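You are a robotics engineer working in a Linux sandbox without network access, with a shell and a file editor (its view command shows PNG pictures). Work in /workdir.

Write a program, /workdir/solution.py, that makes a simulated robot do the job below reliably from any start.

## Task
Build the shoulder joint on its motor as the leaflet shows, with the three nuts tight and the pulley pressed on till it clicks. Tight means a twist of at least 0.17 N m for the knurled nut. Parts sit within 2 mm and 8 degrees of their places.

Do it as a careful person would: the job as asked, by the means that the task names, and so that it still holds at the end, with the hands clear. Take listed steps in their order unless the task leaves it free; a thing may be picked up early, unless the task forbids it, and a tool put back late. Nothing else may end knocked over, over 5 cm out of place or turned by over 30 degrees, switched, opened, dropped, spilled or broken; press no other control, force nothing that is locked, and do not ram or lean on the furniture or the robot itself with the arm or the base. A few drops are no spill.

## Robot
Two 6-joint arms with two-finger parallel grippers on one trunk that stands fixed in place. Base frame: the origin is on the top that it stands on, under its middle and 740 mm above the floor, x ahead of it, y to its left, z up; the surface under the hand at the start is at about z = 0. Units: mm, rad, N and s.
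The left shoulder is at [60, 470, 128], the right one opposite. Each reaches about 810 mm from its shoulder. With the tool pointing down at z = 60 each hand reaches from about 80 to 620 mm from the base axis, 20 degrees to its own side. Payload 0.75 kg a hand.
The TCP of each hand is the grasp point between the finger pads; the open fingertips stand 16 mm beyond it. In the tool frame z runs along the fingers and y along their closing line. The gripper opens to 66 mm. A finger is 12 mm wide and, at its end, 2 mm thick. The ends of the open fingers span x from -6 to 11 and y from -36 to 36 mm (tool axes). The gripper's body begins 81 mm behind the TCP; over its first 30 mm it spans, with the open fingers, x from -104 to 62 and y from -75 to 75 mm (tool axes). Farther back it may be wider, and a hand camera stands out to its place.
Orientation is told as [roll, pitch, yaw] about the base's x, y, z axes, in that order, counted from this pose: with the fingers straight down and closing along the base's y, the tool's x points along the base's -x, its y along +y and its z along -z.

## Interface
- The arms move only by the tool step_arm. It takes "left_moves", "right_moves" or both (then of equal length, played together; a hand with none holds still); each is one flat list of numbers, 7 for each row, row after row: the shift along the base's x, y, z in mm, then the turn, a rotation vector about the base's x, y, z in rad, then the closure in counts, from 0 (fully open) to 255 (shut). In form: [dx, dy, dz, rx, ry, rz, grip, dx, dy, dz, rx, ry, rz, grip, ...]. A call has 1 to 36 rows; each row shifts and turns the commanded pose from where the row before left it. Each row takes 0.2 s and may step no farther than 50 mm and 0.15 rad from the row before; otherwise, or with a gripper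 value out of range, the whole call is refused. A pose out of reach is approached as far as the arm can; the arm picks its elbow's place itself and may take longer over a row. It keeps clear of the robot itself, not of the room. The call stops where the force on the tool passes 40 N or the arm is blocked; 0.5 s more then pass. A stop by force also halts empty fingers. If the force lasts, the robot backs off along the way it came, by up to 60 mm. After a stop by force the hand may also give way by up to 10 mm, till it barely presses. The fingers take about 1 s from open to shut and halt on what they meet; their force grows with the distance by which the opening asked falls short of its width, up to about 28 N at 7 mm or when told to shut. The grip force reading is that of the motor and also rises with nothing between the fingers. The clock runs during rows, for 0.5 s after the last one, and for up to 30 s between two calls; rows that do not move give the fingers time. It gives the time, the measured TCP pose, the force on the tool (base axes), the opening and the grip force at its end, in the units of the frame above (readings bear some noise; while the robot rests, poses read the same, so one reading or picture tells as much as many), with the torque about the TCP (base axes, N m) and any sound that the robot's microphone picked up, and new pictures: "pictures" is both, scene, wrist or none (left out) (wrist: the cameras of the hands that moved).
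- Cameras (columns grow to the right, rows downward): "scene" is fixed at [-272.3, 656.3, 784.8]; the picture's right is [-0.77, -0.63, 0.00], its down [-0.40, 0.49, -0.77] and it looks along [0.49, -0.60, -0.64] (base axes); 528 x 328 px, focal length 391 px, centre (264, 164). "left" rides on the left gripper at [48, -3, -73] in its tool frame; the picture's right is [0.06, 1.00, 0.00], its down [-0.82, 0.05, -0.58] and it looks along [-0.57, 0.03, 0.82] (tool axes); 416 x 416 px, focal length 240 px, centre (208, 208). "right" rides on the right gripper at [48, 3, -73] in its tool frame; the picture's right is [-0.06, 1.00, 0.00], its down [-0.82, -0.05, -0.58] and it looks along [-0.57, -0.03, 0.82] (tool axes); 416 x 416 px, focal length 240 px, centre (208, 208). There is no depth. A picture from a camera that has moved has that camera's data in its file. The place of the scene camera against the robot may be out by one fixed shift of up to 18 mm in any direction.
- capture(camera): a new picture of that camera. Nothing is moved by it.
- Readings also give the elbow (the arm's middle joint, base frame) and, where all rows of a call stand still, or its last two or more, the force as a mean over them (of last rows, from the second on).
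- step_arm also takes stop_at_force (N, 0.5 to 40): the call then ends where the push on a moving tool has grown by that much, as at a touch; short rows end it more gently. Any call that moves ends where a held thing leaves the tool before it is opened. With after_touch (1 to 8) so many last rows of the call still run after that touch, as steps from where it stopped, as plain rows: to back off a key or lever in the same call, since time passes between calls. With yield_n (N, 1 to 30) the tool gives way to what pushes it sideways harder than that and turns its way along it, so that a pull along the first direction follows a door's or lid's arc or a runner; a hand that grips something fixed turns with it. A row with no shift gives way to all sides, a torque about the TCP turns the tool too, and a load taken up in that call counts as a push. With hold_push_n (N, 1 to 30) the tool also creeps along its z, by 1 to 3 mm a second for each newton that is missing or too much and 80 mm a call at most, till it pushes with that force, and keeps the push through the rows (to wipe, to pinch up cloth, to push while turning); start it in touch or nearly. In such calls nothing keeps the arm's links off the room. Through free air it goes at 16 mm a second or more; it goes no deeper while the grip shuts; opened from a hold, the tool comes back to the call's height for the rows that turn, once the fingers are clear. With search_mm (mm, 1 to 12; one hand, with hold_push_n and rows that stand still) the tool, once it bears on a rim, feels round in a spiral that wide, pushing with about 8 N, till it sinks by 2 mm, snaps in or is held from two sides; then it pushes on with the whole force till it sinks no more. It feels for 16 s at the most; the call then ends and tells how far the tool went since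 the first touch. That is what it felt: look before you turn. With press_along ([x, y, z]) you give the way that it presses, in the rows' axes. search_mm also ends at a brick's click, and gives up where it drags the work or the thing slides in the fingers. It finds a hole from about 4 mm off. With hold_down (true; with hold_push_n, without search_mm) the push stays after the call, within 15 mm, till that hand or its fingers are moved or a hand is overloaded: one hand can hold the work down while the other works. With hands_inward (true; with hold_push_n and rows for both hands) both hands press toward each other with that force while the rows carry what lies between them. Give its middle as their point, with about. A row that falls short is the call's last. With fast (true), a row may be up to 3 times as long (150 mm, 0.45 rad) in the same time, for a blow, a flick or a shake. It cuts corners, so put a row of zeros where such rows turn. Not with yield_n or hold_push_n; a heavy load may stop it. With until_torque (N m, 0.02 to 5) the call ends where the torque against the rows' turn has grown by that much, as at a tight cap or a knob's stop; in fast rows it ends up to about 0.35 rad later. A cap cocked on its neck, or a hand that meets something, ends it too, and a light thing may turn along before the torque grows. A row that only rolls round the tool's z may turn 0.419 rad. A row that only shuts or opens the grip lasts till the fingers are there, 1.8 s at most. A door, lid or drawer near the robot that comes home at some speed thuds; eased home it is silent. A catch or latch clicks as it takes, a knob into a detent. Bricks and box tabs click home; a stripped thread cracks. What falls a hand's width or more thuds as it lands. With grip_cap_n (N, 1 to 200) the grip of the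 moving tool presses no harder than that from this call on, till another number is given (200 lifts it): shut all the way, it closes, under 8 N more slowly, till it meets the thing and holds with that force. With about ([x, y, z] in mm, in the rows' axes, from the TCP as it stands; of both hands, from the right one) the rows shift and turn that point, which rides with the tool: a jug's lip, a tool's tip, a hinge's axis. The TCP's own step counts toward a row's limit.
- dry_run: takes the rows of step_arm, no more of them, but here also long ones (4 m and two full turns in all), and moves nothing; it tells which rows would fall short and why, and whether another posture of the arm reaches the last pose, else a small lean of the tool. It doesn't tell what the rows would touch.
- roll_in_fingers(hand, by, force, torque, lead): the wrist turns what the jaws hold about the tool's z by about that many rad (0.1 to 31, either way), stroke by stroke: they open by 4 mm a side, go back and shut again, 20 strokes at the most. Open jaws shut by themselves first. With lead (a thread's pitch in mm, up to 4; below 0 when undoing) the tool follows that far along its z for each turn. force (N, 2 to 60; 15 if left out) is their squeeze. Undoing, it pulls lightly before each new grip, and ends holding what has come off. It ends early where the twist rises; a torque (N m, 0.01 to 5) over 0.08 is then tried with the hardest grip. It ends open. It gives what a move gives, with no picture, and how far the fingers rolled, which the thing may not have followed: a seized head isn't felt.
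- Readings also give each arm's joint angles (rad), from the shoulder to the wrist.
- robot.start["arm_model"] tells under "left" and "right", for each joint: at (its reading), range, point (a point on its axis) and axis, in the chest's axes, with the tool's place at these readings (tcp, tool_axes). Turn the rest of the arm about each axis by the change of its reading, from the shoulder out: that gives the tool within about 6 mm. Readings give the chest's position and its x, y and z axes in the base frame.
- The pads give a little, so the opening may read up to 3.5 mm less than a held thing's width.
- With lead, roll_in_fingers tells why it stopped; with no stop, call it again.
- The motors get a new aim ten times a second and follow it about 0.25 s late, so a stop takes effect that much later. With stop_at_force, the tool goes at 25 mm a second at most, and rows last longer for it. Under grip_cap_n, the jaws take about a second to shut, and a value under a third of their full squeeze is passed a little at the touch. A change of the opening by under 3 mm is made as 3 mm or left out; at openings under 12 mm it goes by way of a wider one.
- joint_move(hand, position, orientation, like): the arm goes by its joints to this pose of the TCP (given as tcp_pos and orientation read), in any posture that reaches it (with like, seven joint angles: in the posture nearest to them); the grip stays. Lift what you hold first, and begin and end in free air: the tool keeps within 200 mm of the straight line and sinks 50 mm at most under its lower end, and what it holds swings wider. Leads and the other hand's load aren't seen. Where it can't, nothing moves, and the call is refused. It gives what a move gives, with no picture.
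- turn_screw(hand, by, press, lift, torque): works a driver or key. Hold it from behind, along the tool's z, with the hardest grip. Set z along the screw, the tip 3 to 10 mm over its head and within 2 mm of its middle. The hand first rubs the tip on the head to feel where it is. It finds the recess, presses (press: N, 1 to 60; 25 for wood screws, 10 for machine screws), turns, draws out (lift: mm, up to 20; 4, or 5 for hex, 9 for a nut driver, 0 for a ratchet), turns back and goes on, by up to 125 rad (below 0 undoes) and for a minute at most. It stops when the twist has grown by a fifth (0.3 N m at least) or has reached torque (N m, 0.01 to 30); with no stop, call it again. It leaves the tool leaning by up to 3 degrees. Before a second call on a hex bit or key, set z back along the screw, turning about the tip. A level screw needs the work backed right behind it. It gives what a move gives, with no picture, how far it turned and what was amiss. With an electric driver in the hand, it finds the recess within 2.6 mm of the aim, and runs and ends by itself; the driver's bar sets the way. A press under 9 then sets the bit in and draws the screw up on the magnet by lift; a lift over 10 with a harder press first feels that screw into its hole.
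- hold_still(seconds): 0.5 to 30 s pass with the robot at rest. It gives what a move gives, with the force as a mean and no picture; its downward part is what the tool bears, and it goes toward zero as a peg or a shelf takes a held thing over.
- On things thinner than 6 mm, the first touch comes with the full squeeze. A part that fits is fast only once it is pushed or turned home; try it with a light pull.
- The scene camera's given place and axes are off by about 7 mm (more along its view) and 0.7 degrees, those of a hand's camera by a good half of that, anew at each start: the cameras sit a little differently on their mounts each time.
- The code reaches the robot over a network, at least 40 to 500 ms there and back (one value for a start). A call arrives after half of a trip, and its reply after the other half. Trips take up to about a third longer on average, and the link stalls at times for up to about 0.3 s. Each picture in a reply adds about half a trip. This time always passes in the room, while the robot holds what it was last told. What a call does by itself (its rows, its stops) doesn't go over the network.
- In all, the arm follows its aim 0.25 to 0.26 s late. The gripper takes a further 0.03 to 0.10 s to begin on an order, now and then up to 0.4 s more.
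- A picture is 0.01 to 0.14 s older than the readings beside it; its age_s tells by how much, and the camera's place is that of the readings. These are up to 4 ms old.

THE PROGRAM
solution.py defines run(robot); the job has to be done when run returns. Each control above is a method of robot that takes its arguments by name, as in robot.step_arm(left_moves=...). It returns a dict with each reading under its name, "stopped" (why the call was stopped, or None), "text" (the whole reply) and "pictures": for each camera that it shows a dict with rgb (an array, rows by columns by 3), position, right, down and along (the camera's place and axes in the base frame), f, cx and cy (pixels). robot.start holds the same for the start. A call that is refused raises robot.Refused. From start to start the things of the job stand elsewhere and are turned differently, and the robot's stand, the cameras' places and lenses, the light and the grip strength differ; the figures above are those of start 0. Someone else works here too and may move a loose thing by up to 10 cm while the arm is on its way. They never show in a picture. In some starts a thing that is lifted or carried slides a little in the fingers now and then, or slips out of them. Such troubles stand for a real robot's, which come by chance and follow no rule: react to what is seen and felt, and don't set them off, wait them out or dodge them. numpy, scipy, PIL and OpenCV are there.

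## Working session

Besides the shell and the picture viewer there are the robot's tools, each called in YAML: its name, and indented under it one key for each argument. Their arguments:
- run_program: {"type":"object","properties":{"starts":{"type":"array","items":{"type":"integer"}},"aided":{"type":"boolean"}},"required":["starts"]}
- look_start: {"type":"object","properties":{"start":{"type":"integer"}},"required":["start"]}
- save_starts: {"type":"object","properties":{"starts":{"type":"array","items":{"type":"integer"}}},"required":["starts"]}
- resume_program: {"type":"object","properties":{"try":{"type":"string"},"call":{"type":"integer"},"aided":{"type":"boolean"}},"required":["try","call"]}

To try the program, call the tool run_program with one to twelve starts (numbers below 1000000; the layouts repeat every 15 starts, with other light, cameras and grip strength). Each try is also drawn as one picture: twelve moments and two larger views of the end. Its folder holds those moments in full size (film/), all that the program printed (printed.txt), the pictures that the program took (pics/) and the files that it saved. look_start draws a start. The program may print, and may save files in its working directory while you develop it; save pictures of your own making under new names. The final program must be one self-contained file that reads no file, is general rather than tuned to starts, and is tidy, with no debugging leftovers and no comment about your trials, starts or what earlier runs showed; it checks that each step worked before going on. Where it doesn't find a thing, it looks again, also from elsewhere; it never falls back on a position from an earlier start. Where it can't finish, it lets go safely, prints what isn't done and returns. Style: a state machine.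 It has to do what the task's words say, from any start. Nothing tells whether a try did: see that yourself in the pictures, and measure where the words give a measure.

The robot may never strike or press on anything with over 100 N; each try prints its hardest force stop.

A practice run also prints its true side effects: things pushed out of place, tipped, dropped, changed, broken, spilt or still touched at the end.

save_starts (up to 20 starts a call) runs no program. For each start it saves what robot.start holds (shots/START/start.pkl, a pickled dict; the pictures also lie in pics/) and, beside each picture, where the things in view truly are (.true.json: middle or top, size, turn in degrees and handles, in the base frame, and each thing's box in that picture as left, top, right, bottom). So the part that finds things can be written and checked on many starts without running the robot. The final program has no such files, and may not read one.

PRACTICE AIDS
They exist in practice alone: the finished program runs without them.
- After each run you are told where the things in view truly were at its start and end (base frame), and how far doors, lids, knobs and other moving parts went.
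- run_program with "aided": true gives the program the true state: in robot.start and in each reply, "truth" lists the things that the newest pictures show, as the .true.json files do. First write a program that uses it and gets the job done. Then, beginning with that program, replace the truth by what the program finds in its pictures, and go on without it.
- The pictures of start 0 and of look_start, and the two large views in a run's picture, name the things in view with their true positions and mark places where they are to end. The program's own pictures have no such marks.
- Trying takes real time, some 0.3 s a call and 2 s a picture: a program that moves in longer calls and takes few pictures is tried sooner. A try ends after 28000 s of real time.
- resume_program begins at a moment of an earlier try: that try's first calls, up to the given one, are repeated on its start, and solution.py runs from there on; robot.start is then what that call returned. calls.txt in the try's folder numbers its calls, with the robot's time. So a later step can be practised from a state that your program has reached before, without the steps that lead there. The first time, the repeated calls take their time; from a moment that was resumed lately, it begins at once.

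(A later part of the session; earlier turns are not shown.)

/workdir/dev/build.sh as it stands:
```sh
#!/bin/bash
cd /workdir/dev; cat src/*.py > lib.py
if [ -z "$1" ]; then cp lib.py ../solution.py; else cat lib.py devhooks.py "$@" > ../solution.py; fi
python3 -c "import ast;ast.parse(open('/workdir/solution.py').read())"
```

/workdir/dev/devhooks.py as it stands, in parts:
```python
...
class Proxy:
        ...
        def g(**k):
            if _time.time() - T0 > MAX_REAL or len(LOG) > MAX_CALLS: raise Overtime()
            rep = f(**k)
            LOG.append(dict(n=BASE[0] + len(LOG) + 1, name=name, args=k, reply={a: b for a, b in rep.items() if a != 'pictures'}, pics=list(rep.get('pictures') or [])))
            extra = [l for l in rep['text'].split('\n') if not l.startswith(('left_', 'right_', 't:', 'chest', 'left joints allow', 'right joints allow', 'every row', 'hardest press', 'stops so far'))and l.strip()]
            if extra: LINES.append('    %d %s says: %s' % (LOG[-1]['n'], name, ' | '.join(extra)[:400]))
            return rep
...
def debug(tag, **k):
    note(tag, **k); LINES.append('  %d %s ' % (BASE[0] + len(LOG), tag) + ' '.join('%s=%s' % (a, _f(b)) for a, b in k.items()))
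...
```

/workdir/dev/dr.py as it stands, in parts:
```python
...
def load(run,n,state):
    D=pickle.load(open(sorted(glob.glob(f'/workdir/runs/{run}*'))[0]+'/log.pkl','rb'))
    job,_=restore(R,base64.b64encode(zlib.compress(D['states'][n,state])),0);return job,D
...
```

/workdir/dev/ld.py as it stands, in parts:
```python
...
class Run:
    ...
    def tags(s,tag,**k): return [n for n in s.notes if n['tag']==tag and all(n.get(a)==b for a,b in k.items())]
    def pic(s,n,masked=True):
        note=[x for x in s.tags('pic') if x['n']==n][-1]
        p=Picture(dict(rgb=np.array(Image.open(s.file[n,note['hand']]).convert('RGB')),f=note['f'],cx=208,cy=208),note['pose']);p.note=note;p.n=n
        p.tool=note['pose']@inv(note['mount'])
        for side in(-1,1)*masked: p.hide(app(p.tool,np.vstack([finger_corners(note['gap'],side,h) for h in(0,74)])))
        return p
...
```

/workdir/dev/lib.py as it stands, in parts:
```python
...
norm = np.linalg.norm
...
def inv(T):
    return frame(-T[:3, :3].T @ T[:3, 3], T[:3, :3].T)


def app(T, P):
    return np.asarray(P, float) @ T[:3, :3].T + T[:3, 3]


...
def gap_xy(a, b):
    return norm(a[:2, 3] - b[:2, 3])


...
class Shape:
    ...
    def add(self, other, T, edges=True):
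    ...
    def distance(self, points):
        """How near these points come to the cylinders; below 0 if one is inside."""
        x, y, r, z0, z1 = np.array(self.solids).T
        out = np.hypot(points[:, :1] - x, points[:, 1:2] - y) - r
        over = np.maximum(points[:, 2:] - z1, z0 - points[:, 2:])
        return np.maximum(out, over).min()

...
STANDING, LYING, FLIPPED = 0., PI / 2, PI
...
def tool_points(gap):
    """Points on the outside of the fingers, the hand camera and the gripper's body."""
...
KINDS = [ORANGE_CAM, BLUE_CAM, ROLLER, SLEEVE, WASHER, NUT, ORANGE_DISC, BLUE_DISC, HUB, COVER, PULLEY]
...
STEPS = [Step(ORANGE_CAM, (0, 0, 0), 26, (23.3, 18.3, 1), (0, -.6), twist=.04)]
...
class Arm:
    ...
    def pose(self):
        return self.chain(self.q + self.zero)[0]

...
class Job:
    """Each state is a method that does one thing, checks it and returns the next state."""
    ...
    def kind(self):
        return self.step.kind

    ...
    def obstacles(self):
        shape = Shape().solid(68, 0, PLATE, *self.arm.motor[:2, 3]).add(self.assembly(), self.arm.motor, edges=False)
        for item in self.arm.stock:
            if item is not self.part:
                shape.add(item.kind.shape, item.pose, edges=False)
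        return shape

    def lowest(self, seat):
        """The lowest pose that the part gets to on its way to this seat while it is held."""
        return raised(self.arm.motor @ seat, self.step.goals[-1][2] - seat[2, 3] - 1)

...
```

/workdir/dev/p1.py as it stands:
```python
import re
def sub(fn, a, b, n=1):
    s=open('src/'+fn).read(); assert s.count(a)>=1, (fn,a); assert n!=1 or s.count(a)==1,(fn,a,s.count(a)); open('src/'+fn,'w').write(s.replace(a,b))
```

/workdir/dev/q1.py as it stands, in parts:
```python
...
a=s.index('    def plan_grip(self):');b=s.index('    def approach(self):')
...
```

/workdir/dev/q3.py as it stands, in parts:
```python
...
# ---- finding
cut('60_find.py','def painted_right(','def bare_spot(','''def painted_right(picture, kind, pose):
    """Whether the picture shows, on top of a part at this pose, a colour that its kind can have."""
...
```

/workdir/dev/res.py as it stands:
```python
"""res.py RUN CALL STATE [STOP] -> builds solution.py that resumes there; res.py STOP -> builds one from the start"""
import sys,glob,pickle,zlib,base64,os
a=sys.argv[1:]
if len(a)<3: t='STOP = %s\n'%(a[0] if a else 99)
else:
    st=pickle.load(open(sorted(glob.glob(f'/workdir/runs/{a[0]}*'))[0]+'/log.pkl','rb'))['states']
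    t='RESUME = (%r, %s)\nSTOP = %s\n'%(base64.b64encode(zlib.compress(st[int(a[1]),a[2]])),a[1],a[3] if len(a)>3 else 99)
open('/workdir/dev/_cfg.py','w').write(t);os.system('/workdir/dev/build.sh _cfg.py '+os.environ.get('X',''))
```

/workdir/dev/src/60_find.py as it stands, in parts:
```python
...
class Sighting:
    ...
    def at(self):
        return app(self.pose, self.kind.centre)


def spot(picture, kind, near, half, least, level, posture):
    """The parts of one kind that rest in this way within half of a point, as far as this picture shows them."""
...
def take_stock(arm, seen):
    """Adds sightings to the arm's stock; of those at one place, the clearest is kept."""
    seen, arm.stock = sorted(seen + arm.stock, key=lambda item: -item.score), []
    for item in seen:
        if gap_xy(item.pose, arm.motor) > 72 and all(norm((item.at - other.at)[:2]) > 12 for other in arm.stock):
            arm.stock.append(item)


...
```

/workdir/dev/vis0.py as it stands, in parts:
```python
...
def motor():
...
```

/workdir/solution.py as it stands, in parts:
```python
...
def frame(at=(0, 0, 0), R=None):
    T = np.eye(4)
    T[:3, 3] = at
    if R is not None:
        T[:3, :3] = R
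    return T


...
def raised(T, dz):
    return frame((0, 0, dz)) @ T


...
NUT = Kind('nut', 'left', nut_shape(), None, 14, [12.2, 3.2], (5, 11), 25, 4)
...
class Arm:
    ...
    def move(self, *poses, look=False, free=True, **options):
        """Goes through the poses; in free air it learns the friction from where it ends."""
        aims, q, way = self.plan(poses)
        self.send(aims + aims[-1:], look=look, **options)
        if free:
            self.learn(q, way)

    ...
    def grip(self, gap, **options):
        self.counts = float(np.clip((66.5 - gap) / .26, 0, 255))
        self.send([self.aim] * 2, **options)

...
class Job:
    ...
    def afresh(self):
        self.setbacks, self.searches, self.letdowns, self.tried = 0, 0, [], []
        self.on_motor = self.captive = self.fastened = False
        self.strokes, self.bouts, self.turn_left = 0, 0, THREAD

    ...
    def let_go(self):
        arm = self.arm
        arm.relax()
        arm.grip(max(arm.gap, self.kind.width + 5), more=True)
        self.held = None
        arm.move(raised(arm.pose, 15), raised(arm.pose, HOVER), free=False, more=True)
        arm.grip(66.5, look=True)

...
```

```bash
cd /workdir/dev; cat > q5.py <<'E'
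from p1 import sub
sub('60_find.py', """        if gap_xy(item.pose, arm.motor) > 72 and all(""", """        if gap_xy(item.pose, arm.motor) > 72 and norm(item.at[:2]) > 60 and all(""")
E
python3 q5.py; ./build.sh; cat > t2.py <<'E'
from ld import *
import os,collections
res=collections.defaultdict(list)
for d in sorted(glob.glob('/workdir/runs/02[478]*')):
    st=pickle.load(open(d+'/log.pkl','rb'))['states']
    for (n,name),b in sorted(st.items()):
        if name!='insert': continue
        try: s=pickle.loads(b)
        except Exception as e: continue
        j=s['job']; g=lambda k:j[k][1]
        job=Job.__new__(Job); job.todo=[STEPS[x[1]] for x in g('todo')]; job.done=[STEPS[x[1]] for x in g('done')]
        class A: pass
        job.arm=A(); a=s['arms'][s['hand']]; job.arm.motor=a['motor'][1]; job.arm.stock=[]; job.part=None
        if 'grip' not in j or 'seat' not in j: continue
        pl,ro=(job.obstacles().distance(app(job.lowest(g('seat'))@inv(h),tool_points(a['gap'][1]))) for h in (g('grip'),g('held')))
        res[job.kind.name].append((round(pl,1),round(ro,1),os.path.basename(d),n))
for k,v in res.items():
    m=sorted(v,key=lambda t:t[1]-min(0,t[0]))
    seen=set();o=[]
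    for t in m:
        if t[2] not in seen: seen.add(t[2]);o.append((float(t[0]),float(t[1]),t[2][:3]+t[2][9:]))
    print(k,len(v),o[:6])
E
python3 t2.py
cat > t3.py <<'E'
from ld import *
import os,collections
class A: pass
for d in sorted(glob.glob('/workdir/runs/027*')):
    r=Run(os.path.basename(d))
    for s in r.tags('stock')[:2]:
        ns=[x['n'] for x in r.tags('pic') if x['n']<=s['n']][-6:]
        st=pickle.load(open(d+'/log.pkl','rb'))['states']; k=min(k for k in st if k[0]>=s['n']); b=pickle.loads(st[k])
        arm=A(); arm.stock=[]; arm.motor=b['arms'][b['hand']]['motor'][1]
        for n in ns:
            p=r.pic(n); ray=p.pose[:3,:3]@[0,-110/240,1]; at=p.pose[:3,3]-ray*p.pose[2,3]/ray[2]
            take_stock(arm,[i for kind in KINDS for i in spot(p,kind,at,210,.6,kind.rest,STANDING)])
        f=lambda L:' '.join('%s:%s'%(k[:8],','.join('%d'%(100*x) for x in sorted([t[1] for t in L if t[0]==k],reverse=True))) for k in sorted({t[0] for t in L}))
        print(os.path.basename(d),'old',f([(t[0],t[3]) for t in s['items']]));print('            new',f([(i.kind.name,i.score) for i in arm.stock]))
E
python3 t3.py
```

```text
orange cam 27 [(2.5, 1.0, '02723'), (2.5, 1.6, '02410'), (2.5, 1.7, '0288'), (2.5, 1.8, '02412'), (2.5, 1.9, '02819'), (2.5, 1.9, '02826')]
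roller 159 [(2.9, 2.6, '0245'), (2.9, 2.6, '02723'), (2.8, 2.6, '02726'), (2.9, 2.6, '02819'), (2.8, 2.6, '02826'), (2.9, 2.6, '0286')]
orange disc 201 [(-0.8, -3.1, '02819'), (-0.8, -1.8, '02723'), (-0.8, -1.7, '02826'), (-0.8, -1.2, '02410'), (-0.8, -1.2, '0286'), (-0.8, -1.0, '02812')]
washer 9 [(2.5, 0.9, '02717'), (2.5, 1.8, '0241'), (2.5, 2.0, '02413'), (2.5, 2.0, '02724'), (2.5, 2.1, '02414'), (2.5, 2.3, '0245')]
blue cam 9 [(3.0, 1.8, '02414'), (3.0, 2.0, '0240'), (3.0, 2.3, '02724'), (2.8, 2.8, '02717'), (2.9, 2.9, '02413'), (3.0, 3.0, '0241')]
blue disc 9 [(2.5, 1.0, '0246'), (2.5, 1.8, '0240'), (2.5, 1.8, '02414'), (2.5, 1.9, '0241'), (2.5, 1.9, '02718'), (2.5, 1.9, '02724')]
hub 9 [(5.9, 5.6, '0240'), (5.9, 5.7, '02413'), (5.9, 5.7, '02718'), (6.1, 5.8, '02414'), (5.9, 5.8, '0245'), (5.9, 5.8, '0246')]
sleeve 27 [(3.4, 3.2, '0246'), (3.4, 3.2, '02724'), (3.5, 3.3, '0241'), (3.5, 3.3, '02717'), (3.4, 3.3, '02718'), (3.5, 3.4, '0240')]
cover 9 [(5.9, 5.9, '0241'), (5.9, 5.9, '0245'), (6.0, 5.9, '0246'), (5.9, 5.9, '02718'), (6.2, 6.2, '02414'), (6.2, 6.2, '02717')]
nut 24 [(8.8, 7.1, '02414'), (8.8, 7.6, '02724'), (8.7, 7.9, '0240'), (8.8, 7.9, '02717'), (8.8, 8.1, '0241'), (8.8, 8.3, '0245')]
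pulley 2 [(9.5, 9.1, '0241'), (9.7, 10.1, '02724')]
027_start17 old blue cam:93 nut:89,88,87 orange c:90 roller:92,91,91,90,90,88 sleeve:92,92,90 washer:91
            new blue cam:92 nut:89,88,87 orange c:90 roller:92,91,91,90,89,88 sleeve:91,91,90 washer:91
027_start17 old blue dis:88 cover:83 hub:81 orange d:86 pulley:84
            new blue dis:87 cover:83 hub:80 orange d:86 pulley:84
027_start18 old blue cam:76 nut:84,83,78 orange c:79 roller:83,82,77,76,75,75 sleeve:76,73,64 washer:93
            new blue cam:76 nut:84,83,78 orange c:79 roller:82,82,76,76,75,74 sleeve:76,73,64 washer:93
027_start18 old blue cam:91 blue dis:92 cover:88 hub:82 nut:82 orange d:95 pulley:86
            new blue cam:90 blue dis:92 cover:88 hub:81 nut:81 orange d:95 pulley:86
027_start19 old blue cam:79 nut:73,73,67 orange c:74 roller:81,77,76,76,74,71 sleeve:78,67 washer:89
            new blue cam:79 nut:73,72,66 orange c:74 roller:80,76,76,75,74,70 sleeve:77,67 washer:88
027_start19 old blue dis:90 cover:87 hub:82 nut:80 orange d:92 pulley:86
            new blue dis:89 cover:87 hub:82 nut:79 orange d:92 pulley:86
027_start23 old blue cam:75 nut:77,77,73 orange c:80 roller:83,80,79,78,78,76 sleeve:75,69,67 washer:96
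            new blue cam:75 nut:77,76,72 orange c:80 roller:83,80,79,78,77,76 sleeve:74,69,66 washer:96
027_start23 old blue dis:91 cover:88 hub:76 orange d:91 pulley:87
            new blue dis:90 cover:87 hub:76 orange d:91 pulley:86
027_start24 old blue cam:86 nut:92,85,82 orange c:91 roller:91,91,90,90,88,88 sleeve:87,86,83 washer:96
            new blue cam:85 nut:91,85,81 orange c:90 roller:90,90,90,89,88,88 sleeve:86,86,83 washer:96
027_start24 old blue cam:89 blue dis:93 cover:88 hub:86 orange d:92 pulley:78
            new blue cam:88 blue dis:93 cover:88 hub:85 orange d:92 pulley:78
027_start26 old blue cam:87 cover:77 nut:86,85,82 orange c:91 orange d:89 roller:85,84,84,83,83,82 sleeve:81,79,75 washer:94
            new blue cam:87 cover:77 nut:85,84,81 orange c:90 orange d:89 roller:85,84,83,83,83,81 sleeve:81,78,74 washer:93
027_start26 old blue cam:87 cover:77 nut:85,84,79 orange c:80 orange d:88 roller:87,86,82,82,82,81 sleeve:82,79,78 washer:92
            new blue cam:87 cover:77 nut:85,84,78 orange c:80 orange d:88 roller:86,85,82,81,81,81 sleeve:81,78,77 washer:92
```

```bash
cd /workdir/dev; cat > x8.py <<'E'
_run = run
def run(robot):
    global MAX_REAL
    if 'truth' in robot.start:
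        MAX_REAL = 850
        rng = np.random.default_rng(int(abs(robot.start['left_tcp_pos'][0]) * 1000 + abs(robot.start['right_tcp_pos'][2]) * 10))
        _start, _carry = Job.start, Job.carry
        def start(self):
            self.todo = [STEPS[k] for k in rng.permutation([0, int(rng.choice([1, 12])), 16])]; self.dropped = []
            return _start(self)
        def carry(self):
            if self.kind.name not in self.dropped:
                self.dropped.append(self.kind.name)
                T = self.arm.pose; u = rng.uniform(0, .35) * (rng.random() < .6)
                T = frame(np.r_[u * (self.arm.motor[:2, 3] - T[:2, 3]), 0]) @ raised(T, 60 * (u > 0))
                self.arm.move(T); self.arm.grip(self.kind.width + 3); self.arm.grip(0, look=True)
                debug('dropped', kind=self.kind.name, at=self.arm.pose[:3, 3])
            elif self.relay is None and self.kind is NUT:
                debug('RETAKEN'); home = self.part.pose @ inv(self.held); self.arm.move(raised(home, 1), free=False); self.let_go(); self.todo.pop(0); self.afresh(); return self.next_part
            return _carry(self)
        Job.start, Job.carry = start, carry
    _run(robot)
E
X=x8.py python3 res.py 99; cat _cfg.py; tail -32 ../solution.py | head -12
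```

```text
STOP = 99
        while state and len(job.done) < STOP:
            LINES.append('%d %s %s t=%s' % (BASE[0] + len(LOG), state.__name__.upper(), job.todo[0].kind.name if job.todo else '', next((l['reply']['t'] for l in LOG[::-1] if 't' in l['reply']), 0)))
            snapshot(job, state.__name__)
            if _time.time() - T0 > MAX_REAL or len(LINES) > 6000: raise Overtime()
            state = job.advance(state) if hasattr(job, 'advance') else state()
    except (Exception, Overtime) as e:
        LINES.append(_tb.format_exc()); print('EXC', repr(e))
    finally:
        print('done', len(job.done), 'real', int(_time.time() - t0)); dump()
STOP = 99
_run = run
def run(robot):
```

run_program:
  starts: [0,1,2,3,4,5,6,7,8,10,11,13]
  aided: true

```text
start 0: the program ran to its end; ended at 391 s after 118 calls; force stops 0; side effects: none; picture: runs/029_start0/film.png
truly, at the start (base frame, mm): shoulder motor middle [174.0, -16.0, 43.0], turned -85.0 degrees; brass roller middle [-9.0, 258.0, 19.0], turned -76.0 degrees; brass roller middle [4.0, 210.0, 19.0], turned -76.0 degrees; brass roller middle [16.0, 162.0, 19.0], turned -76.0 degrees; brass roller middle [29.0, 113.0, 19.0], turned -76.0 degrees; brass roller middle [40.0, 271.0, 19.0], turned -76.0 degrees; brass roller middle [52.0, 222.0, 19.0], turned -76.0 degrees; spacer sleeve middle [65.0, 174.0, 23.0], turned -76.0 degrees; spacer sleeve middle [77.0, 126.0, 23.0], turned -76.0 degrees; spacer sleeve middle [88.0, 283.0, 23.0], turned -76.0 degrees; nylon washer middle [126.0, 138.0, 17.0], turned -76.0 degrees; orange cam middle [286.0, 122.0, 5.0], turned -99.0 degrees; orange lobed disc middle [89.0, -174.0, 5.0], turned -96.0 degrees; blue cam middle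 [188.0, 218.0, 5.0], turned -83.0 degrees; blue lobed disc middle [174.0, -147.0, 5.0], turned -102.0 degrees; output hub middle [-11.0, -253.0, 27.0], turned -86.0 degrees
truly, at the end (base frame, mm): shoulder motor middle [174.0, -16.0, 43.0], turned -85.0 degrees; brass roller middle [-9.0, 259.0, 19.0], turned -76.0 degrees; brass roller middle [3.0, 210.0, 19.0], turned -76.0 degrees; brass roller middle [16.0, 162.0, 19.0], turned -76.0 degrees; brass roller middle [28.0, 113.0, 19.0], turned -76.0 degrees; brass roller middle [39.0, 271.0, 19.0], turned -76.0 degrees; brass roller middle [52.0, 223.0, 19.0], turned -76.0 degrees; spacer sleeve middle [64.0, 174.0, 23.0], turned -76.0 degrees; spacer sleeve middle [77.0, 126.0, 23.0], turned -76.0 degrees; spacer sleeve middle [88.0, 283.0, 23.0], turned -76.0 degrees; nylon washer middle [125.0, 138.0, 17.0], turned -76.0 degrees; orange cam middle [218.0, 131.0, 9.0], turned -151.0 degrees; orange lobed disc middle [89.0, -174.0, 5.0], turned -96.0 degrees; blue cam middle [188.0, 218.0, 5.0], turned -83.0 degrees; blue lobed disc middle [174.0, -147.0, 5.0], turned -102.0 degrees; output hub middle [-11.0, -253.0, 27.0], turned -86.0 degrees
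carry: the nut is not in the fingers
inspect: the nut is not on the motor
carry: the orange cam is not in the fingers
inspect: the orange cam is not on the motor
plan_grip: the orange cam cannot go to its seat from where it is
plan_grip: the orange cam cannot go to its seat from where it is
plan_relay: the orange cam cannot be reached
plan_grip: the orange cam cannot go to its seat from where it is
plan_relay: the orange cam cannot be reached
plan_grip: the orange cam cannot go to its seat from where it is
plan_relay: the orange cam cannot be reached
Not done: orange cam, sleeve
done 0 real 557

start 1: the program ran to its end; ended at 569 s after 154 calls; force stops 0; side effects: none; picture: runs/029_start1/film.png
truly, at the start (base frame, mm): shoulder motor middle [175.0, -12.0, 43.0], turned -65.0 degrees; brass roller middle [66.0, 324.0, 19.0], turned -101.0 degrees; brass roller middle [56.0, 275.0, 19.0], turned -101.0 degrees; brass roller middle [46.0, 226.0, 19.0], turned -101.0 degrees; brass roller middle [37.0, 176.0, 19.0], turned -101.0 degrees; brass roller middle [115.0, 314.0, 19.0], turned -101.0 degrees; brass roller middle [105.0, 265.0, 19.0], turned -101.0 degrees; spacer sleeve middle [95.0, 216.0, 23.0], turned -101.0 degrees; spacer sleeve middle [86.0, 167.0, 23.0], turned -101.0 degrees; spacer sleeve middle [164.0, 305.0, 23.0], turned -101.0 degrees; nylon washer middle [135.0, 157.0, 17.0], turned -101.0 degrees; orange cam middle [292.0, 107.0, 5.0], turned -117.0 degrees; orange lobed disc middle [16.0, -144.0, 5.0], turned -103.0 degrees; blue cam middle [294.0, 174.0, 5.0], turned -75.0 degrees; blue lobed disc middle [126.0, -265.0, 5.0], turned -95.0 degrees; output hub middle [5.0, -318.0, 27.0], turned -89.0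 degrees
truly, at the end (base frame, mm): shoulder motor middle [175.0, -12.0, 43.0], turned -65.0 degrees; brass roller middle [65.0, 326.0, 19.0], turned -101.0 degrees; brass roller middle [56.0, 276.0, 19.0], turned -101.0 degrees; brass roller middle [46.0, 227.0, 19.0], turned -101.0 degrees; brass roller middle [37.0, 178.0, 19.0], turned -101.0 degrees; brass roller middle [114.0, 316.0, 19.0], turned -101.0 degrees; brass roller middle [105.0, 267.0, 19.0], turned -101.0 degrees; spacer sleeve middle [95.0, 218.0, 23.0], turned -101.0 degrees; spacer sleeve middle [200.0, -64.0, 59.0], turned -84.0 degrees; spacer sleeve middle [140.0, 204.0, 15.0], turned -62.0 degrees; nylon washer middle [135.0, 159.0, 17.0], turned -101.0 degrees; orange cam middle [290.0, 94.0, 10.0], turned -131.0 degrees; orange lobed disc middle [16.0, -144.0, 5.0], turned -103.0 degrees; blue cam middle [294.0, 174.0, 5.0], turned -75.0 degrees; blue lobed disc middle [126.0, -265.0, 5.0], turned -95.0 degrees; output hub middle [5.0, -318.0, 27.0], turned -89.0 degrees
carry: the nut is not in the fingers
inspect: the nut is not on the motor
carry: the sleeve is not in the fingers
inspect: the sleeve is not on the motor
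carry: the orange cam is not in the fingers
inspect: the orange cam is not on the motor
survey: no orange cam was found
plan_grip: the orange cam cannot go to its seat from where it is
plan_relay: the orange cam cannot be reached
plan_grip: the orange cam cannot go to its seat from where it is
plan_relay: the orange cam cannot be reached
examine: the orange cam is not as it was seen
examine: the orange cam is not as it was seen
Not done: orange cam
done 1 real 730

start 2: the program ran to its end; ended at 407 s after 128 calls; force stops 0; side effects: none; picture: runs/029_start2/film.png
truly, at the start (base frame, mm): shoulder motor middle [195.0, -22.0, 43.0], turned -103.0 degrees; brass roller middle [76.0, 276.0, 19.0], turned -87.0 degrees; brass roller middle [79.0, 226.0, 19.0], turned -87.0 degrees; brass roller middle [82.0, 176.0, 19.0], turned -87.0 degrees; brass roller middle [85.0, 126.0, 19.0], turned -87.0 degrees; brass roller middle [126.0, 279.0, 19.0], turned -87.0 degrees; brass roller middle [129.0, 229.0, 19.0], turned -87.0 degrees; spacer sleeve middle [132.0, 179.0, 23.0], turned -87.0 degrees; spacer sleeve middle [135.0, 129.0, 23.0], turned -87.0 degrees; spacer sleeve middle [176.0, 282.0, 23.0], turned -87.0 degrees; nylon washer middle [184.0, 132.0, 17.0], turned -87.0 degrees; orange cam middle [335.0, 15.0, 5.0], turned -75.0 degrees; orange lobed disc middle [105.0, -198.0, 5.0], turned -90.0 degrees; blue cam middle [278.0, 145.0, 5.0], turned -88.0 degrees; blue lobed disc middle [113.0, -293.0, 5.0], turned -83.0 degrees; output hub middle [12.0, -255.0, 27.0], turned -88.0 degrees
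truly, at the end (base frame, mm): shoulder motor middle [195.0, -22.0, 43.0], turned -103.0 degrees; brass roller middle [76.0, 256.0, 14.0], turned 2.0 degrees; brass roller middle [79.0, 227.0, 19.0], turned -87.0 degrees; brass roller middle [82.0, 177.0, 19.0], turned -87.0 degrees; brass roller middle [85.0, 127.0, 19.0], turned -87.0 degrees; brass roller middle [188.0, -56.0, 55.0], turned -111.0 degrees; brass roller middle [129.0, 230.0, 19.0], turned -87.0 degrees; spacer sleeve middle [132.0, 180.0, 23.0], turned -87.0 degrees; spacer sleeve middle [134.0, 130.0, 23.0], turned -87.0 degrees; spacer sleeve middle [176.0, 283.0, 23.0], turned -87.0 degrees; nylon washer middle [184.0, 133.0, 17.0], turned -87.0 degrees; orange cam middle [195.0, -24.0, 49.0], turned -103.0 degrees; orange lobed disc middle [105.0, -198.0, 5.0], turned -90.0 degrees; blue cam middle [278.0, 145.0, 5.0], turned -88.0 degrees; blue lobed disc middle [113.0, -293.0, 5.0], turned -83.0 degrees; output hub middle [12.0, -255.0, 27.0], turned -88.0 degrees
carry: the roller is not in the fingers
inspect: the roller is not on the motor
carry: the nut is not in the fingers
inspect: the nut is not on the motor
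carry: the orange cam is not in the fingers
inspect: the orange cam is not on the motor
The joint is built.
done 2 real 540

start 3: the program ran to its end; ended at 7 s after 3 calls; force stops 0; side effects: none; picture: runs/029_start3/film.png
truly, at the start (base frame, mm): shoulder motor middle [142.0, 16.0, 43.0], turned -90.0 degrees; brass roller middle [23.0, 284.0, 19.0], turned -78.0 degrees; brass roller middle [33.0, 235.0, 19.0], turned -78.0 degrees; brass roller middle [44.0, 187.0, 19.0], turned -78.0 degrees; brass roller middle [54.0, 138.0, 19.0], turned -78.0 degrees; brass roller middle [72.0, 295.0, 19.0], turned -78.0 degrees; brass roller middle [82.0, 246.0, 19.0], turned -78.0 degrees; spacer sleeve middle [92.0, 197.0, 23.0], turned -78.0 degrees; spacer sleeve middle [103.0, 148.0, 23.0], turned -78.0 degrees; spacer sleeve middle [120.0, 305.0, 23.0], turned -78.0 degrees; nylon washer middle [152.0, 159.0, 17.0], turned -78.0 degrees; orange cam middle [288.0, -2.0, 5.0], turned -99.0 degrees; orange lobed disc middle [109.0, -137.0, 5.0], turned -116.0 degrees; blue cam middle [309.0, 53.0, 5.0], turned -88.0 degrees; blue lobed disc middle [128.0, -287.0, 5.0], turned -100.0 degrees; output hub middle [1.0, -218.0, 27.0], turned -88.0 degrees
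truly, at the end (base frame, mm): shoulder motor middle [142.0, 16.0, 43.0], turned -90.0 degrees; brass roller middle [23.0, 284.0, 19.0], turned -78.0 degrees; brass roller middle [33.0, 235.0, 19.0], turned -78.0 degrees; brass roller middle [44.0, 187.0, 19.0], turned -78.0 degrees; brass roller middle [54.0, 138.0, 19.0], turned -78.0 degrees; brass roller middle [72.0, 295.0, 19.0], turned -78.0 degrees; brass roller middle [82.0, 246.0, 19.0], turned -78.0 degrees; spacer sleeve middle [92.0, 197.0, 23.0], turned -78.0 degrees; spacer sleeve middle [103.0, 148.0, 23.0], turned -78.0 degrees; spacer sleeve middle [120.0, 305.0, 23.0], turned -78.0 degrees; nylon washer middle [152.0, 159.0, 17.0], turned -78.0 degrees; orange cam middle [288.0, -2.0, 5.0], turned -99.0 degrees; orange lobed disc middle [109.0, -137.0, 5.0], turned -116.0 degrees; blue cam middle [309.0, 53.0, 5.0], turned -88.0 degrees; blue lobed disc middle [128.0, -287.0, 5.0], turned -100.0 degrees; output hub middle [1.0, -218.0, 27.0], turned -88.0 degrees
start: the left arm did not get to its place
recover: a pose is out of reach
recover: a pose is out of reach
recover: a pose is out of reach
recover: a pose is out of reach
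recover: a pose is out of reach
recover: a pose is out of reach
recover: a pose is out of reach
recover: a pose is out of reach
finish: the left arm stopped short (stopped in row 11 (left hand): the arm was blocked; the commanded pose is now the measured one)
Not done: roller, nut, orange cam
done 0 real 8

start 4: the program ran to its end; ended at 529 s after 167 calls; force stops 0; side effects: none; picture: runs/029_start4/film.png
truly, at the start (base frame, mm): shoulder motor middle [143.0, 10.0, 43.0], turned -85.0 degrees; brass roller middle [18.0, 288.0, 19.0], turned -68.0 degrees; brass roller middle [37.0, 242.0, 19.0], turned -68.0 degrees; brass roller middle [56.0, 195.0, 19.0], turned -68.0 degrees; brass roller middle [75.0, 149.0, 19.0], turned -68.0 degrees; brass roller middle [65.0, 307.0, 19.0], turned -68.0 degrees; brass roller middle [84.0, 261.0, 19.0], turned -68.0 degrees; spacer sleeve middle [103.0, 214.0, 23.0], turned -68.0 degrees; spacer sleeve middle [122.0, 168.0, 23.0], turned -68.0 degrees; spacer sleeve middle [111.0, 326.0, 23.0], turned -68.0 degrees; nylon washer middle [168.0, 187.0, 17.0], turned -68.0 degrees; orange cam middle [230.0, 125.0, 5.0], turned -123.0 degrees; orange lobed disc middle [7.0, -92.0, 5.0], turned -96.0 degrees; blue cam middle [237.0, 208.0, 5.0], turned -88.0 degrees; blue lobed disc middle [50.0, -260.0, 5.0], turned -90.0 degrees; output hub middle [108.0, -333.0, 27.0], turned -81.0 degrees
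truly, at the end (base frame, mm): shoulder motor middle [143.0, 10.0, 43.0], turned -85.0 degrees; brass roller middle [15.0, 292.0, 19.0], turned -67.0 degrees; brass roller middle [35.0, 246.0, 19.0], turned -67.0 degrees; brass roller middle [55.0, 200.0, 19.0], turned -67.0 degrees; brass roller middle [75.0, 154.0, 19.0], turned -67.0 degrees; brass roller middle [61.0, 312.0, 19.0], turned -67.0 degrees; brass roller middle [81.0, 266.0, 19.0], turned -67.0 degrees; spacer sleeve middle [148.0, -47.0, 59.0], turned -66.0 degrees; spacer sleeve middle [96.0, 165.0, 15.0], turned -98.0 degrees; spacer sleeve middle [108.0, 331.0, 23.0], turned -67.0 degrees; nylon washer middle [167.0, 194.0, 17.0], turned -67.0 degrees; orange cam middle [143.0, 8.0, 49.0], turned -86.0 degrees; orange lobed disc middle [7.0, -92.0, 5.0], turned -96.0 degrees; blue cam middle [237.0, 208.0, 5.0], turned -88.0 degrees; blue lobed disc middle [50.0, -260.0, 5.0], turned -90.0 degrees; output hub middle [108.0, -333.0, 27.0], turned -81.0 degrees
carry: the nut is not in the fingers
inspect: the nut is not on the motor
carry: the sleeve is not in the fingers
inspect: the sleeve is not on the motor
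carry: the orange cam is not in the fingers
inspect: the orange cam is not on the motor
plan_grip: the orange cam cannot go to its seat from where it is
plan_grip: the orange cam cannot go to its seat from where it is
take: the orange cam is not as it was seen
plan_grip: the orange cam cannot go to its seat from where it is
The joint is built.
done 2 real 687

start 5: the program ran to its end; ended at 556 s after 162 calls; force stops 0; side effects: none; picture: runs/029_start5/film.png
truly, at the start (base frame, mm): shoulder motor middle [171.0, 4.0, 43.0], turned -87.0 degrees; brass roller middle [76.0, 287.0, 19.0], turned -95.0 degrees; brass roller middle [72.0, 238.0, 19.0], turned -95.0 degrees; brass roller middle [68.0, 188.0, 19.0], turned -95.0 degrees; brass roller middle [64.0, 138.0, 19.0], turned -95.0 degrees; brass roller middle [126.0, 283.0, 19.0], turned -95.0 degrees; brass roller middle [122.0, 233.0, 19.0], turned -95.0 degrees; spacer sleeve middle [118.0, 183.0, 23.0], turned -95.0 degrees; spacer sleeve middle [114.0, 134.0, 23.0], turned -95.0 degrees; nylon washer middle [163.0, 129.0, 17.0], turned -95.0 degrees; orange cam middle [354.0, 37.0, 5.0], turned -106.0 degrees; orange lobed disc middle [56.0, -183.0, 5.0], turned -98.0 degrees; blue cam middle [353.0, 115.0, 5.0], turned -118.0 degrees; blue lobed disc middle [64.0, -274.0, 5.0], turned -73.0 degrees; output hub middle [193.0, -386.0, 27.0], turned -92.0 degrees; three-armed cover middle [255.0, -186.0, 9.0], turned -65.0 degrees
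truly, at the end (base frame, mm): shoulder motor middle [171.0, 4.0, 43.0], turned -87.0 degrees; brass roller middle [75.0, 288.0, 19.0], turned -94.0 degrees; brass roller middle [72.0, 238.0, 19.0], turned -94.0 degrees; brass roller middle [68.0, 188.0, 19.0], turned -94.0 degrees; brass roller middle [64.0, 138.0, 19.0], turned -94.0 degrees; spacer sleeve middle [118.0, 184.0, 23.0], turned -94.0 degrees; spacer sleeve middle [114.0, 134.0, 23.0], turned -94.0 degrees; spacer sleeve middle [174.0, -54.0, 59.0], turned -116.0 degrees; nylon washer middle [163.0, 130.0, 17.0], turned -95.0 degrees; orange cam middle [171.0, 2.0, 49.0], turned -87.0 degrees; orange lobed disc middle [56.0, -183.0, 5.0], turned -98.0 degrees; blue cam middle [353.0, 115.0, 5.0], turned -118.0 degrees; blue lobed disc middle [64.0, -274.0, 5.0], turned -73.0 degrees; output hub middle [193.0, -386.0, 27.0], turned -92.0 degrees; three-armed cover middle [255.0, -186.0, 9.0], turned -65.0 degrees; knurled nut middle [307.0, 226.0, 7.0], turned -111.0 degrees
carry: the nut is not in the fingers
inspect: the nut is not on the motor
carry: the sleeve is not in the fingers
inspect: the sleeve is not on the motor
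carry: the orange cam is not in the fingers
inspect: the orange cam is not on the motor
plan_grip: the orange cam cannot go to its seat from where it is
plan_grip: the orange cam cannot go to its seat from where it is
examine: the left arm stopped short (out of reach)
The joint is built.
done 2 real 679

start 6: the program ran to its end; ended at 399 s after 132 calls; force stops 0; side effects: none; picture: runs/029_start6/film.png
truly, at the start (base frame, mm): shoulder motor middle [179.0, -15.0, 43.0], turned -76.0 degrees; brass roller middle [7.0, 260.0, 19.0], turned -77.0 degrees; brass roller middle [29.0, 162.0, 19.0], turned -77.0 degrees; brass roller middle [56.0, 271.0, 19.0], turned -77.0 degrees; brass roller middle [67.0, 222.0, 19.0], turned -77.0 degrees; spacer sleeve middle [78.0, 173.0, 23.0], turned -77.0 degrees; spacer sleeve middle [89.0, 124.0, 23.0], turned -77.0 degrees; spacer sleeve middle [105.0, 282.0, 23.0], turned -77.0 degrees; nylon washer middle [138.0, 136.0, 17.0], turned -77.0 degrees; orange cam middle [344.0, 10.0, 5.0], turned -65.0 degrees; orange lobed disc middle [41.0, -139.0, 5.0], turned -111.0 degrees; blue cam middle [224.0, 106.0, 5.0], turned -123.0 degrees; blue lobed disc middle [112.0, -285.0, 5.0], turned -101.0 degrees; output hub middle [-11.0, -250.0, 27.0], turned -75.0 degrees; three-armed cover middle [259.0, -190.0, 9.0], turned -70.0 degrees; knurled nut middle [215.0, 245.0, 7.0], turned -88.0 degrees
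truly, at the end (base frame, mm): shoulder motor middle [179.0, -15.0, 43.0], turned -76.0 degrees; brass roller middle [187.0, -49.0, 55.0], turned -29.0 degrees; spacer sleeve middle [78.0, 174.0, 23.0], turned -77.0 degrees; spacer sleeve middle [89.0, 125.0, 23.0], turned -77.0 degrees; spacer sleeve middle [105.0, 282.0, 23.0], turned -77.0 degrees; nylon washer middle [138.0, 136.0, 17.0], turned -77.0 degrees; orange cam middle [180.0, -17.0, 49.0], turned -72.0 degrees; orange lobed disc middle [41.0, -139.0, 5.0], turned -111.0 degrees; blue cam middle [224.0, 106.0, 5.0], turned -123.0 degrees; blue lobed disc middle [112.0, -285.0, 5.0], turned -101.0 degrees; output hub middle [-11.0, -250.0, 27.0], turned -75.0 degrees; three-armed cover middle [259.0, -190.0, 9.0], turned -70.0 degrees; knurled nut middle [206.0, 181.0, 7.0], turned -97.0 degrees; knurled nut middle [313.0, 194.0, 7.0], turned -91.0 degrees; knurled nut middle [137.0, 370.0, 7.0], turned -58.0 degrees; belt pulley middle [195.0, -321.0, 8.0], turned -55.0 degrees
carry: the orange cam is not in the fingers
inspect: the orange cam is not on the motor
carry: the nut is not in the fingers
inspect: the nut is not on the motor
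carry: the roller is not in the fingers
inspect: the roller is not on the motor
The joint is built.
done 2 real 545

start 7: the program ran to its end; ended at 383 s after 127 calls; force stops 0; side effects: none; picture: runs/029_start7/film.png
truly, at the start (base frame, mm): shoulder motor middle [188.0, 17.0, 43.0], turned -83.0 degrees; brass roller middle [28.0, 312.0, 19.0], turned -96.0 degrees; brass roller middle [23.0, 263.0, 19.0], turned -96.0 degrees; brass roller middle [18.0, 213.0, 19.0], turned -96.0 degrees; brass roller middle [12.0, 163.0, 19.0], turned -96.0 degrees; brass roller middle [78.0, 307.0, 19.0], turned -96.0 degrees; brass roller middle [73.0, 257.0, 19.0], turned -96.0 degrees; spacer sleeve middle [67.0, 208.0, 23.0], turned -96.0 degrees; spacer sleeve middle [62.0, 158.0, 23.0], turned -96.0 degrees; spacer sleeve middle [128.0, 302.0, 23.0], turned -96.0 degrees; nylon washer middle [112.0, 153.0, 17.0], turned -96.0 degrees; orange cam middle [321.0, 118.0, 5.0], turned -89.0 degrees; orange lobed disc middle [126.0, -114.0, 5.0], turned -99.0 degrees; blue cam middle [364.0, 61.0, 5.0], turned -70.0 degrees; blue lobed disc middle [112.0, -273.0, 5.0], turned -102.0 degrees; three-armed cover middle [325.0, -167.0, 9.0], turned -70.0 degrees
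truly, at the end (base frame, mm): shoulder motor middle [188.0, 17.0, 43.0], turned -83.0 degrees; brass roller middle [28.0, 313.0, 19.0], turned -96.0 degrees; brass roller middle [23.0, 263.0, 19.0], turned -96.0 degrees; brass roller middle [18.0, 213.0, 19.0], turned -96.0 degrees; brass roller middle [12.0, 164.0, 19.0], turned -96.0 degrees; brass roller middle [78.0, 308.0, 19.0], turned -96.0 degrees; brass roller middle [73.0, 258.0, 19.0], turned -96.0 degrees; spacer sleeve middle [195.0, -41.0, 59.0], turned -76.0 degrees; spacer sleeve middle [62.0, 158.0, 23.0], turned -96.0 degrees; spacer sleeve middle [128.0, 302.0, 23.0], turned -96.0 degrees; nylon washer middle [112.0, 153.0, 17.0], turned -96.0 degrees; orange cam middle [188.0, 14.0, 49.0], turned -83.0 degrees; orange lobed disc middle [126.0, -114.0, 5.0], turned -99.0 degrees; blue cam middle [364.0, 61.0, 5.0], turned -70.0 degrees; blue lobed disc middle [112.0, -273.0, 5.0], turned -102.0 degrees; three-armed cover middle [325.0, -167.0, 9.0], turned -70.0 degrees
carry: the nut is not in the fingers
inspect: the nut is not on the motor
carry: the sleeve is not in the fingers
inspect: the sleeve is not on the motor
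carry: the orange cam is not in the fingers
inspect: the orange cam is not on the motor
The joint is built.
done 2 real 506

start 8: the program ran to its end; ended at 470 s after 130 calls; force stops 0; side effects: none; picture: runs/029_start8/film.png
truly, at the start (base frame, mm): shoulder motor middle [179.0, 50.0, 43.0], turned -77.0 degrees; brass roller middle [-11.0, 329.0, 19.0], turned -84.0 degrees; brass roller middle [-6.0, 280.0, 19.0], turned -84.0 degrees; brass roller middle [-1.0, 230.0, 19.0], turned -84.0 degrees; brass roller middle [4.0, 180.0, 19.0], turned -84.0 degrees; brass roller middle [39.0, 334.0, 19.0], turned -84.0 degrees; brass roller middle [44.0, 285.0, 19.0], turned -84.0 degrees; spacer sleeve middle [49.0, 235.0, 23.0], turned -84.0 degrees; spacer sleeve middle [54.0, 185.0, 23.0], turned -84.0 degrees; spacer sleeve middle [89.0, 339.0, 23.0], turned -84.0 degrees; nylon washer middle [103.0, 190.0, 17.0], turned -84.0 degrees; orange cam middle [229.0, 187.0, 5.0], turned -106.0 degrees; orange lobed disc middle [36.0, -116.0, 5.0], turned -87.0 degrees; blue cam middle [295.0, 253.0, 5.0], turned -83.0 degrees; blue lobed disc middle [95.0, -254.0, 5.0], turned -91.0 degrees; output hub middle [166.0, -343.0, 27.0], turned -71.0 degrees
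truly, at the end (base frame, mm): shoulder motor middle [179.0, 50.0, 43.0], turned -77.0 degrees; brass roller middle [-11.0, 331.0, 19.0], turned -84.0 degrees; brass roller middle [-6.0, 282.0, 19.0], turned -84.0 degrees; brass roller middle [-1.0, 232.0, 19.0], turned -84.0 degrees; brass roller middle [4.0, 182.0, 19.0], turned -84.0 degrees; brass roller middle [39.0, 336.0, 19.0], turned -84.0 degrees; brass roller middle [44.0, 286.0, 19.0], turned -84.0 degrees; spacer sleeve middle [65.0, 211.0, 23.0], turned -104.0 degrees; spacer sleeve middle [192.0, -6.0, 59.0], turned -76.0 degrees; spacer sleeve middle [88.0, 341.0, 23.0], turned -84.0 degrees; nylon washer middle [104.0, 192.0, 17.0], turned -84.0 degrees; orange cam middle [258.0, 177.0, 5.0], turned 124.0 degrees; orange lobed disc middle [36.0, -116.0, 5.0], turned -87.0 degrees; blue lobed disc middle [95.0, -254.0, 5.0], turned -91.0 degrees; output hub middle [166.0, -343.0, 27.0], turned -71.0 degrees; three-armed cover middle [241.0, -116.0, 9.0], turned -80.0 degrees
carry: the nut is not in the fingers
inspect: the nut is not on the motor
carry: the sleeve is not in the fingers
inspect: the sleeve is not on the motor
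carry: the orange cam is not in the fingers
inspect: the orange cam is not on the motor
plan_grip: the orange cam cannot go to its seat from where it is
plan_grip: the orange cam cannot go to its seat from where it is
set_down: the left arm stopped short (out of reach)
recover: the left arm stopped short (out of reach)
set_down: the left arm stopped short (out of reach)
recover: the left arm stopped short (out of reach)
recover: the left arm stopped short (out of reach)
finish: the left arm stopped short (out of reach)
Not done: orange cam
done 1 real 591

start 10: the program ran to its end; ended at 453 s after 108 calls; force stops 0; side effects: none; picture: runs/029_start10/film.png
truly, at the start (base frame, mm): shoulder motor middle [147.0, -1.0, 43.0], turned -101.0 degrees; brass roller middle [90.0, 332.0, 19.0], turned -117.0 degrees; brass roller middle [68.0, 287.0, 19.0], turned -117.0 degrees; brass roller middle [45.0, 243.0, 19.0], turned -117.0 degrees; brass roller middle [23.0, 198.0, 19.0], turned -117.0 degrees; brass roller middle [135.0, 310.0, 19.0], turned -117.0 degrees; brass roller middle [112.0, 265.0, 19.0], turned -117.0 degrees; spacer sleeve middle [90.0, 220.0, 23.0], turned -117.0 degrees; spacer sleeve middle [67.0, 175.0, 23.0], turned -117.0 degrees; spacer sleeve middle [179.0, 287.0, 23.0], turned -117.0 degrees; nylon washer middle [112.0, 153.0, 17.0], turned -117.0 degrees; orange cam middle [298.0, 6.0, 5.0], turned -122.0 degrees; orange lobed disc middle [94.0, -197.0, 5.0], turned -121.0 degrees; blue cam middle [280.0, 98.0, 5.0], turned -71.0 degrees; blue lobed disc middle [0.0, -137.0, 5.0], turned -68.0 degrees; output hub middle [101.0, -335.0, 27.0], turned -115.0 degrees
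truly, at the end (base frame, mm): shoulder motor middle [147.0, -1.0, 43.0], turned -101.0 degrees; brass roller middle [90.0, 332.0, 19.0], turned -117.0 degrees; brass roller middle [68.0, 287.0, 19.0], turned -117.0 degrees; brass roller middle [45.0, 243.0, 19.0], turned -117.0 degrees; brass roller middle [23.0, 198.0, 19.0], turned -117.0 degrees; brass roller middle [135.0, 310.0, 19.0], turned -117.0 degrees; brass roller middle [112.0, 265.0, 19.0], turned -117.0 degrees; spacer sleeve middle [90.0, 220.0, 23.0], turned -117.0 degrees; spacer sleeve middle [67.0, 175.0, 23.0], turned -117.0 degrees; spacer sleeve middle [179.0, 287.0, 23.0], turned -117.0 degrees; nylon washer middle [112.0, 153.0, 17.0], turned -117.0 degrees; orange cam middle [235.0, 40.0, 10.0], turned 172.0 degrees; orange lobed disc middle [94.0, -197.0, 5.0], turned -121.0 degrees; blue cam middle [280.0, 98.0, 5.0], turned -71.0 degrees; blue lobed disc middle [0.0, -137.0, 5.0], turned -68.0 degrees; output hub middle [101.0, -335.0, 27.0], turned -115.0 degrees
carry: the nut is not in the fingers
inspect: the nut is not on the motor
carry: the orange cam is not in the fingers
inspect: the orange cam is not on the motor
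examine: the orange cam is not as it was seen
examine: the orange cam is not as it was seen
examine: the orange cam is not as it was seen
examine: the orange cam is not as it was seen
examine: the orange cam is not as it was seen
plan_grip: the orange cam cannot go to its seat from where it is
plan_relay: the orange cam cannot be reached
Not done: orange cam, sleeve
done 0 real 599

start 11: the program ran to its end; ended at 405 s after 121 calls; force stops 0; side effects: none; picture: runs/029_start11/film.png
truly, at the start (base frame, mm): shoulder motor middle [203.0, 61.0, 43.0], turned -83.0 degrees; brass roller middle [65.0, 341.0, 19.0], turned -88.0 degrees; brass roller middle [67.0, 291.0, 19.0], turned -88.0 degrees; brass roller middle [69.0, 241.0, 19.0], turned -88.0 degrees; brass roller middle [72.0, 191.0, 19.0], turned -88.0 degrees; brass roller middle [115.0, 343.0, 19.0], turned -88.0 degrees; brass roller middle [117.0, 293.0, 19.0], turned -88.0 degrees; spacer sleeve middle [119.0, 244.0, 23.0], turned -88.0 degrees; spacer sleeve middle [122.0, 194.0, 23.0], turned -88.0 degrees; spacer sleeve middle [165.0, 346.0, 23.0], turned -88.0 degrees; nylon washer middle [171.0, 196.0, 17.0], turned -88.0 degrees; orange cam middle [267.0, 166.0, 5.0], turned -90.0 degrees; orange lobed disc middle [78.0, -91.0, 5.0], turned -68.0 degrees; blue cam middle [346.0, 147.0, 5.0], turned -108.0 degrees; blue lobed disc middle [44.0, -214.0, 5.0], turned -49.0 degrees; output hub middle [132.0, -319.0, 27.0], turned -85.0 degrees
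truly, at the end (base frame, mm): shoulder motor middle [203.0, 61.0, 43.0], turned -83.0 degrees; brass roller middle [65.0, 341.0, 19.0], turned -88.0 degrees; brass roller middle [207.0, 26.0, 55.0], turned -73.0 degrees; brass roller middle [69.0, 241.0, 19.0], turned -88.0 degrees; brass roller middle [72.0, 192.0, 19.0], turned -88.0 degrees; brass roller middle [116.0, 343.0, 19.0], turned -87.0 degrees; brass roller middle [102.0, 280.0, 14.0], turned -6.0 degrees; spacer sleeve middle [119.0, 244.0, 23.0], turned -88.0 degrees; spacer sleeve middle [122.0, 194.0, 23.0], turned -88.0 degrees; spacer sleeve middle [165.0, 346.0, 23.0], turned -88.0 degrees; nylon washer middle [171.0, 196.0, 17.0], turned -88.0 degrees; orange cam middle [203.0, 58.0, 49.0], turned -82.0 degrees; orange lobed disc middle [78.0, -91.0, 5.0], turned -68.0 degrees; blue cam middle [346.0, 147.0, 5.0], turned -108.0 degrees; blue lobed disc middle [44.0, -214.0, 5.0], turned -49.0 degrees; output hub middle [132.0, -319.0, 27.0], turned -85.0 degrees
carry: the roller is not in the fingers
inspect: the roller is not on the motor
carry: the nut is not in the fingers
inspect: the nut is not on the motor
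carry: the orange cam is not in the fingers
inspect: the orange cam is not on the motor
The joint is built.
done 2 real 530

start 13: the program ran to its end; ended at 389 s after 125 calls; force stops 0; side effects: none; picture: runs/029_start13/film.png
truly, at the start (base frame, mm): shoulder motor middle [217.0, -7.0, 43.0], turned -111.0 degrees; brass roller middle [72.0, 310.0, 19.0], turned -95.0 degrees; brass roller middle [67.0, 260.0, 19.0], turned -95.0 degrees; brass roller middle [62.0, 211.0, 19.0], turned -95.0 degrees; brass roller middle [57.0, 161.0, 19.0], turned -95.0 degrees; brass roller middle [121.0, 305.0, 19.0], turned -95.0 degrees; brass roller middle [117.0, 256.0, 19.0], turned -95.0 degrees; spacer sleeve middle [112.0, 206.0, 23.0], turned -95.0 degrees; spacer sleeve middle [107.0, 156.0, 23.0], turned -95.0 degrees; spacer sleeve middle [171.0, 301.0, 23.0], turned -95.0 degrees; nylon washer middle [157.0, 151.0, 17.0], turned -95.0 degrees; orange cam middle [233.0, 109.0, 5.0], turned -94.0 degrees; orange lobed disc middle [73.0, -168.0, 5.0], turned -85.0 degrees; blue cam middle [232.0, 179.0, 5.0], turned -95.0 degrees; blue lobed disc middle [64.0, -292.0, 5.0], turned -62.0 degrees; output hub middle [229.0, -385.0, 27.0], turned -108.0 degrees
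truly, at the end (base frame, mm): shoulder motor middle [217.0, -7.0, 43.0], turned -110.0 degrees; brass roller middle [205.0, -40.0, 55.0], turned -121.0 degrees; brass roller middle [67.0, 261.0, 19.0], turned -95.0 degrees; brass roller middle [62.0, 211.0, 19.0], turned -95.0 degrees; brass roller middle [57.0, 161.0, 19.0], turned -95.0 degrees; brass roller middle [121.0, 306.0, 19.0], turned -95.0 degrees; brass roller middle [117.0, 256.0, 19.0], turned -95.0 degrees; spacer sleeve middle [112.0, 206.0, 23.0], turned -95.0 degrees; spacer sleeve middle [107.0, 156.0, 23.0], turned -95.0 degrees; spacer sleeve middle [171.0, 301.0, 23.0], turned -95.0 degrees; nylon washer middle [157.0, 151.0, 17.0], turned -95.0 degrees; orange cam middle [216.0, -9.0, 49.0], turned -111.0 degrees; orange lobed disc middle [73.0, -168.0, 5.0], turned -85.0 degrees; blue cam middle [232.0, 179.0, 5.0], turned -95.0 degrees; blue lobed disc middle [64.0, -292.0, 5.0], turned -62.0 degrees; output hub middle [229.0, -385.0, 27.0], turned -108.0 degrees
carry: the nut is not in the fingers
inspect: the nut is not on the motor
carry: the roller is not in the fingers
inspect: the roller is not on the motor
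carry: the orange cam is not in the fingers
inspect: the orange cam is not on the motor
The joint is built.
done 2 real 520
```

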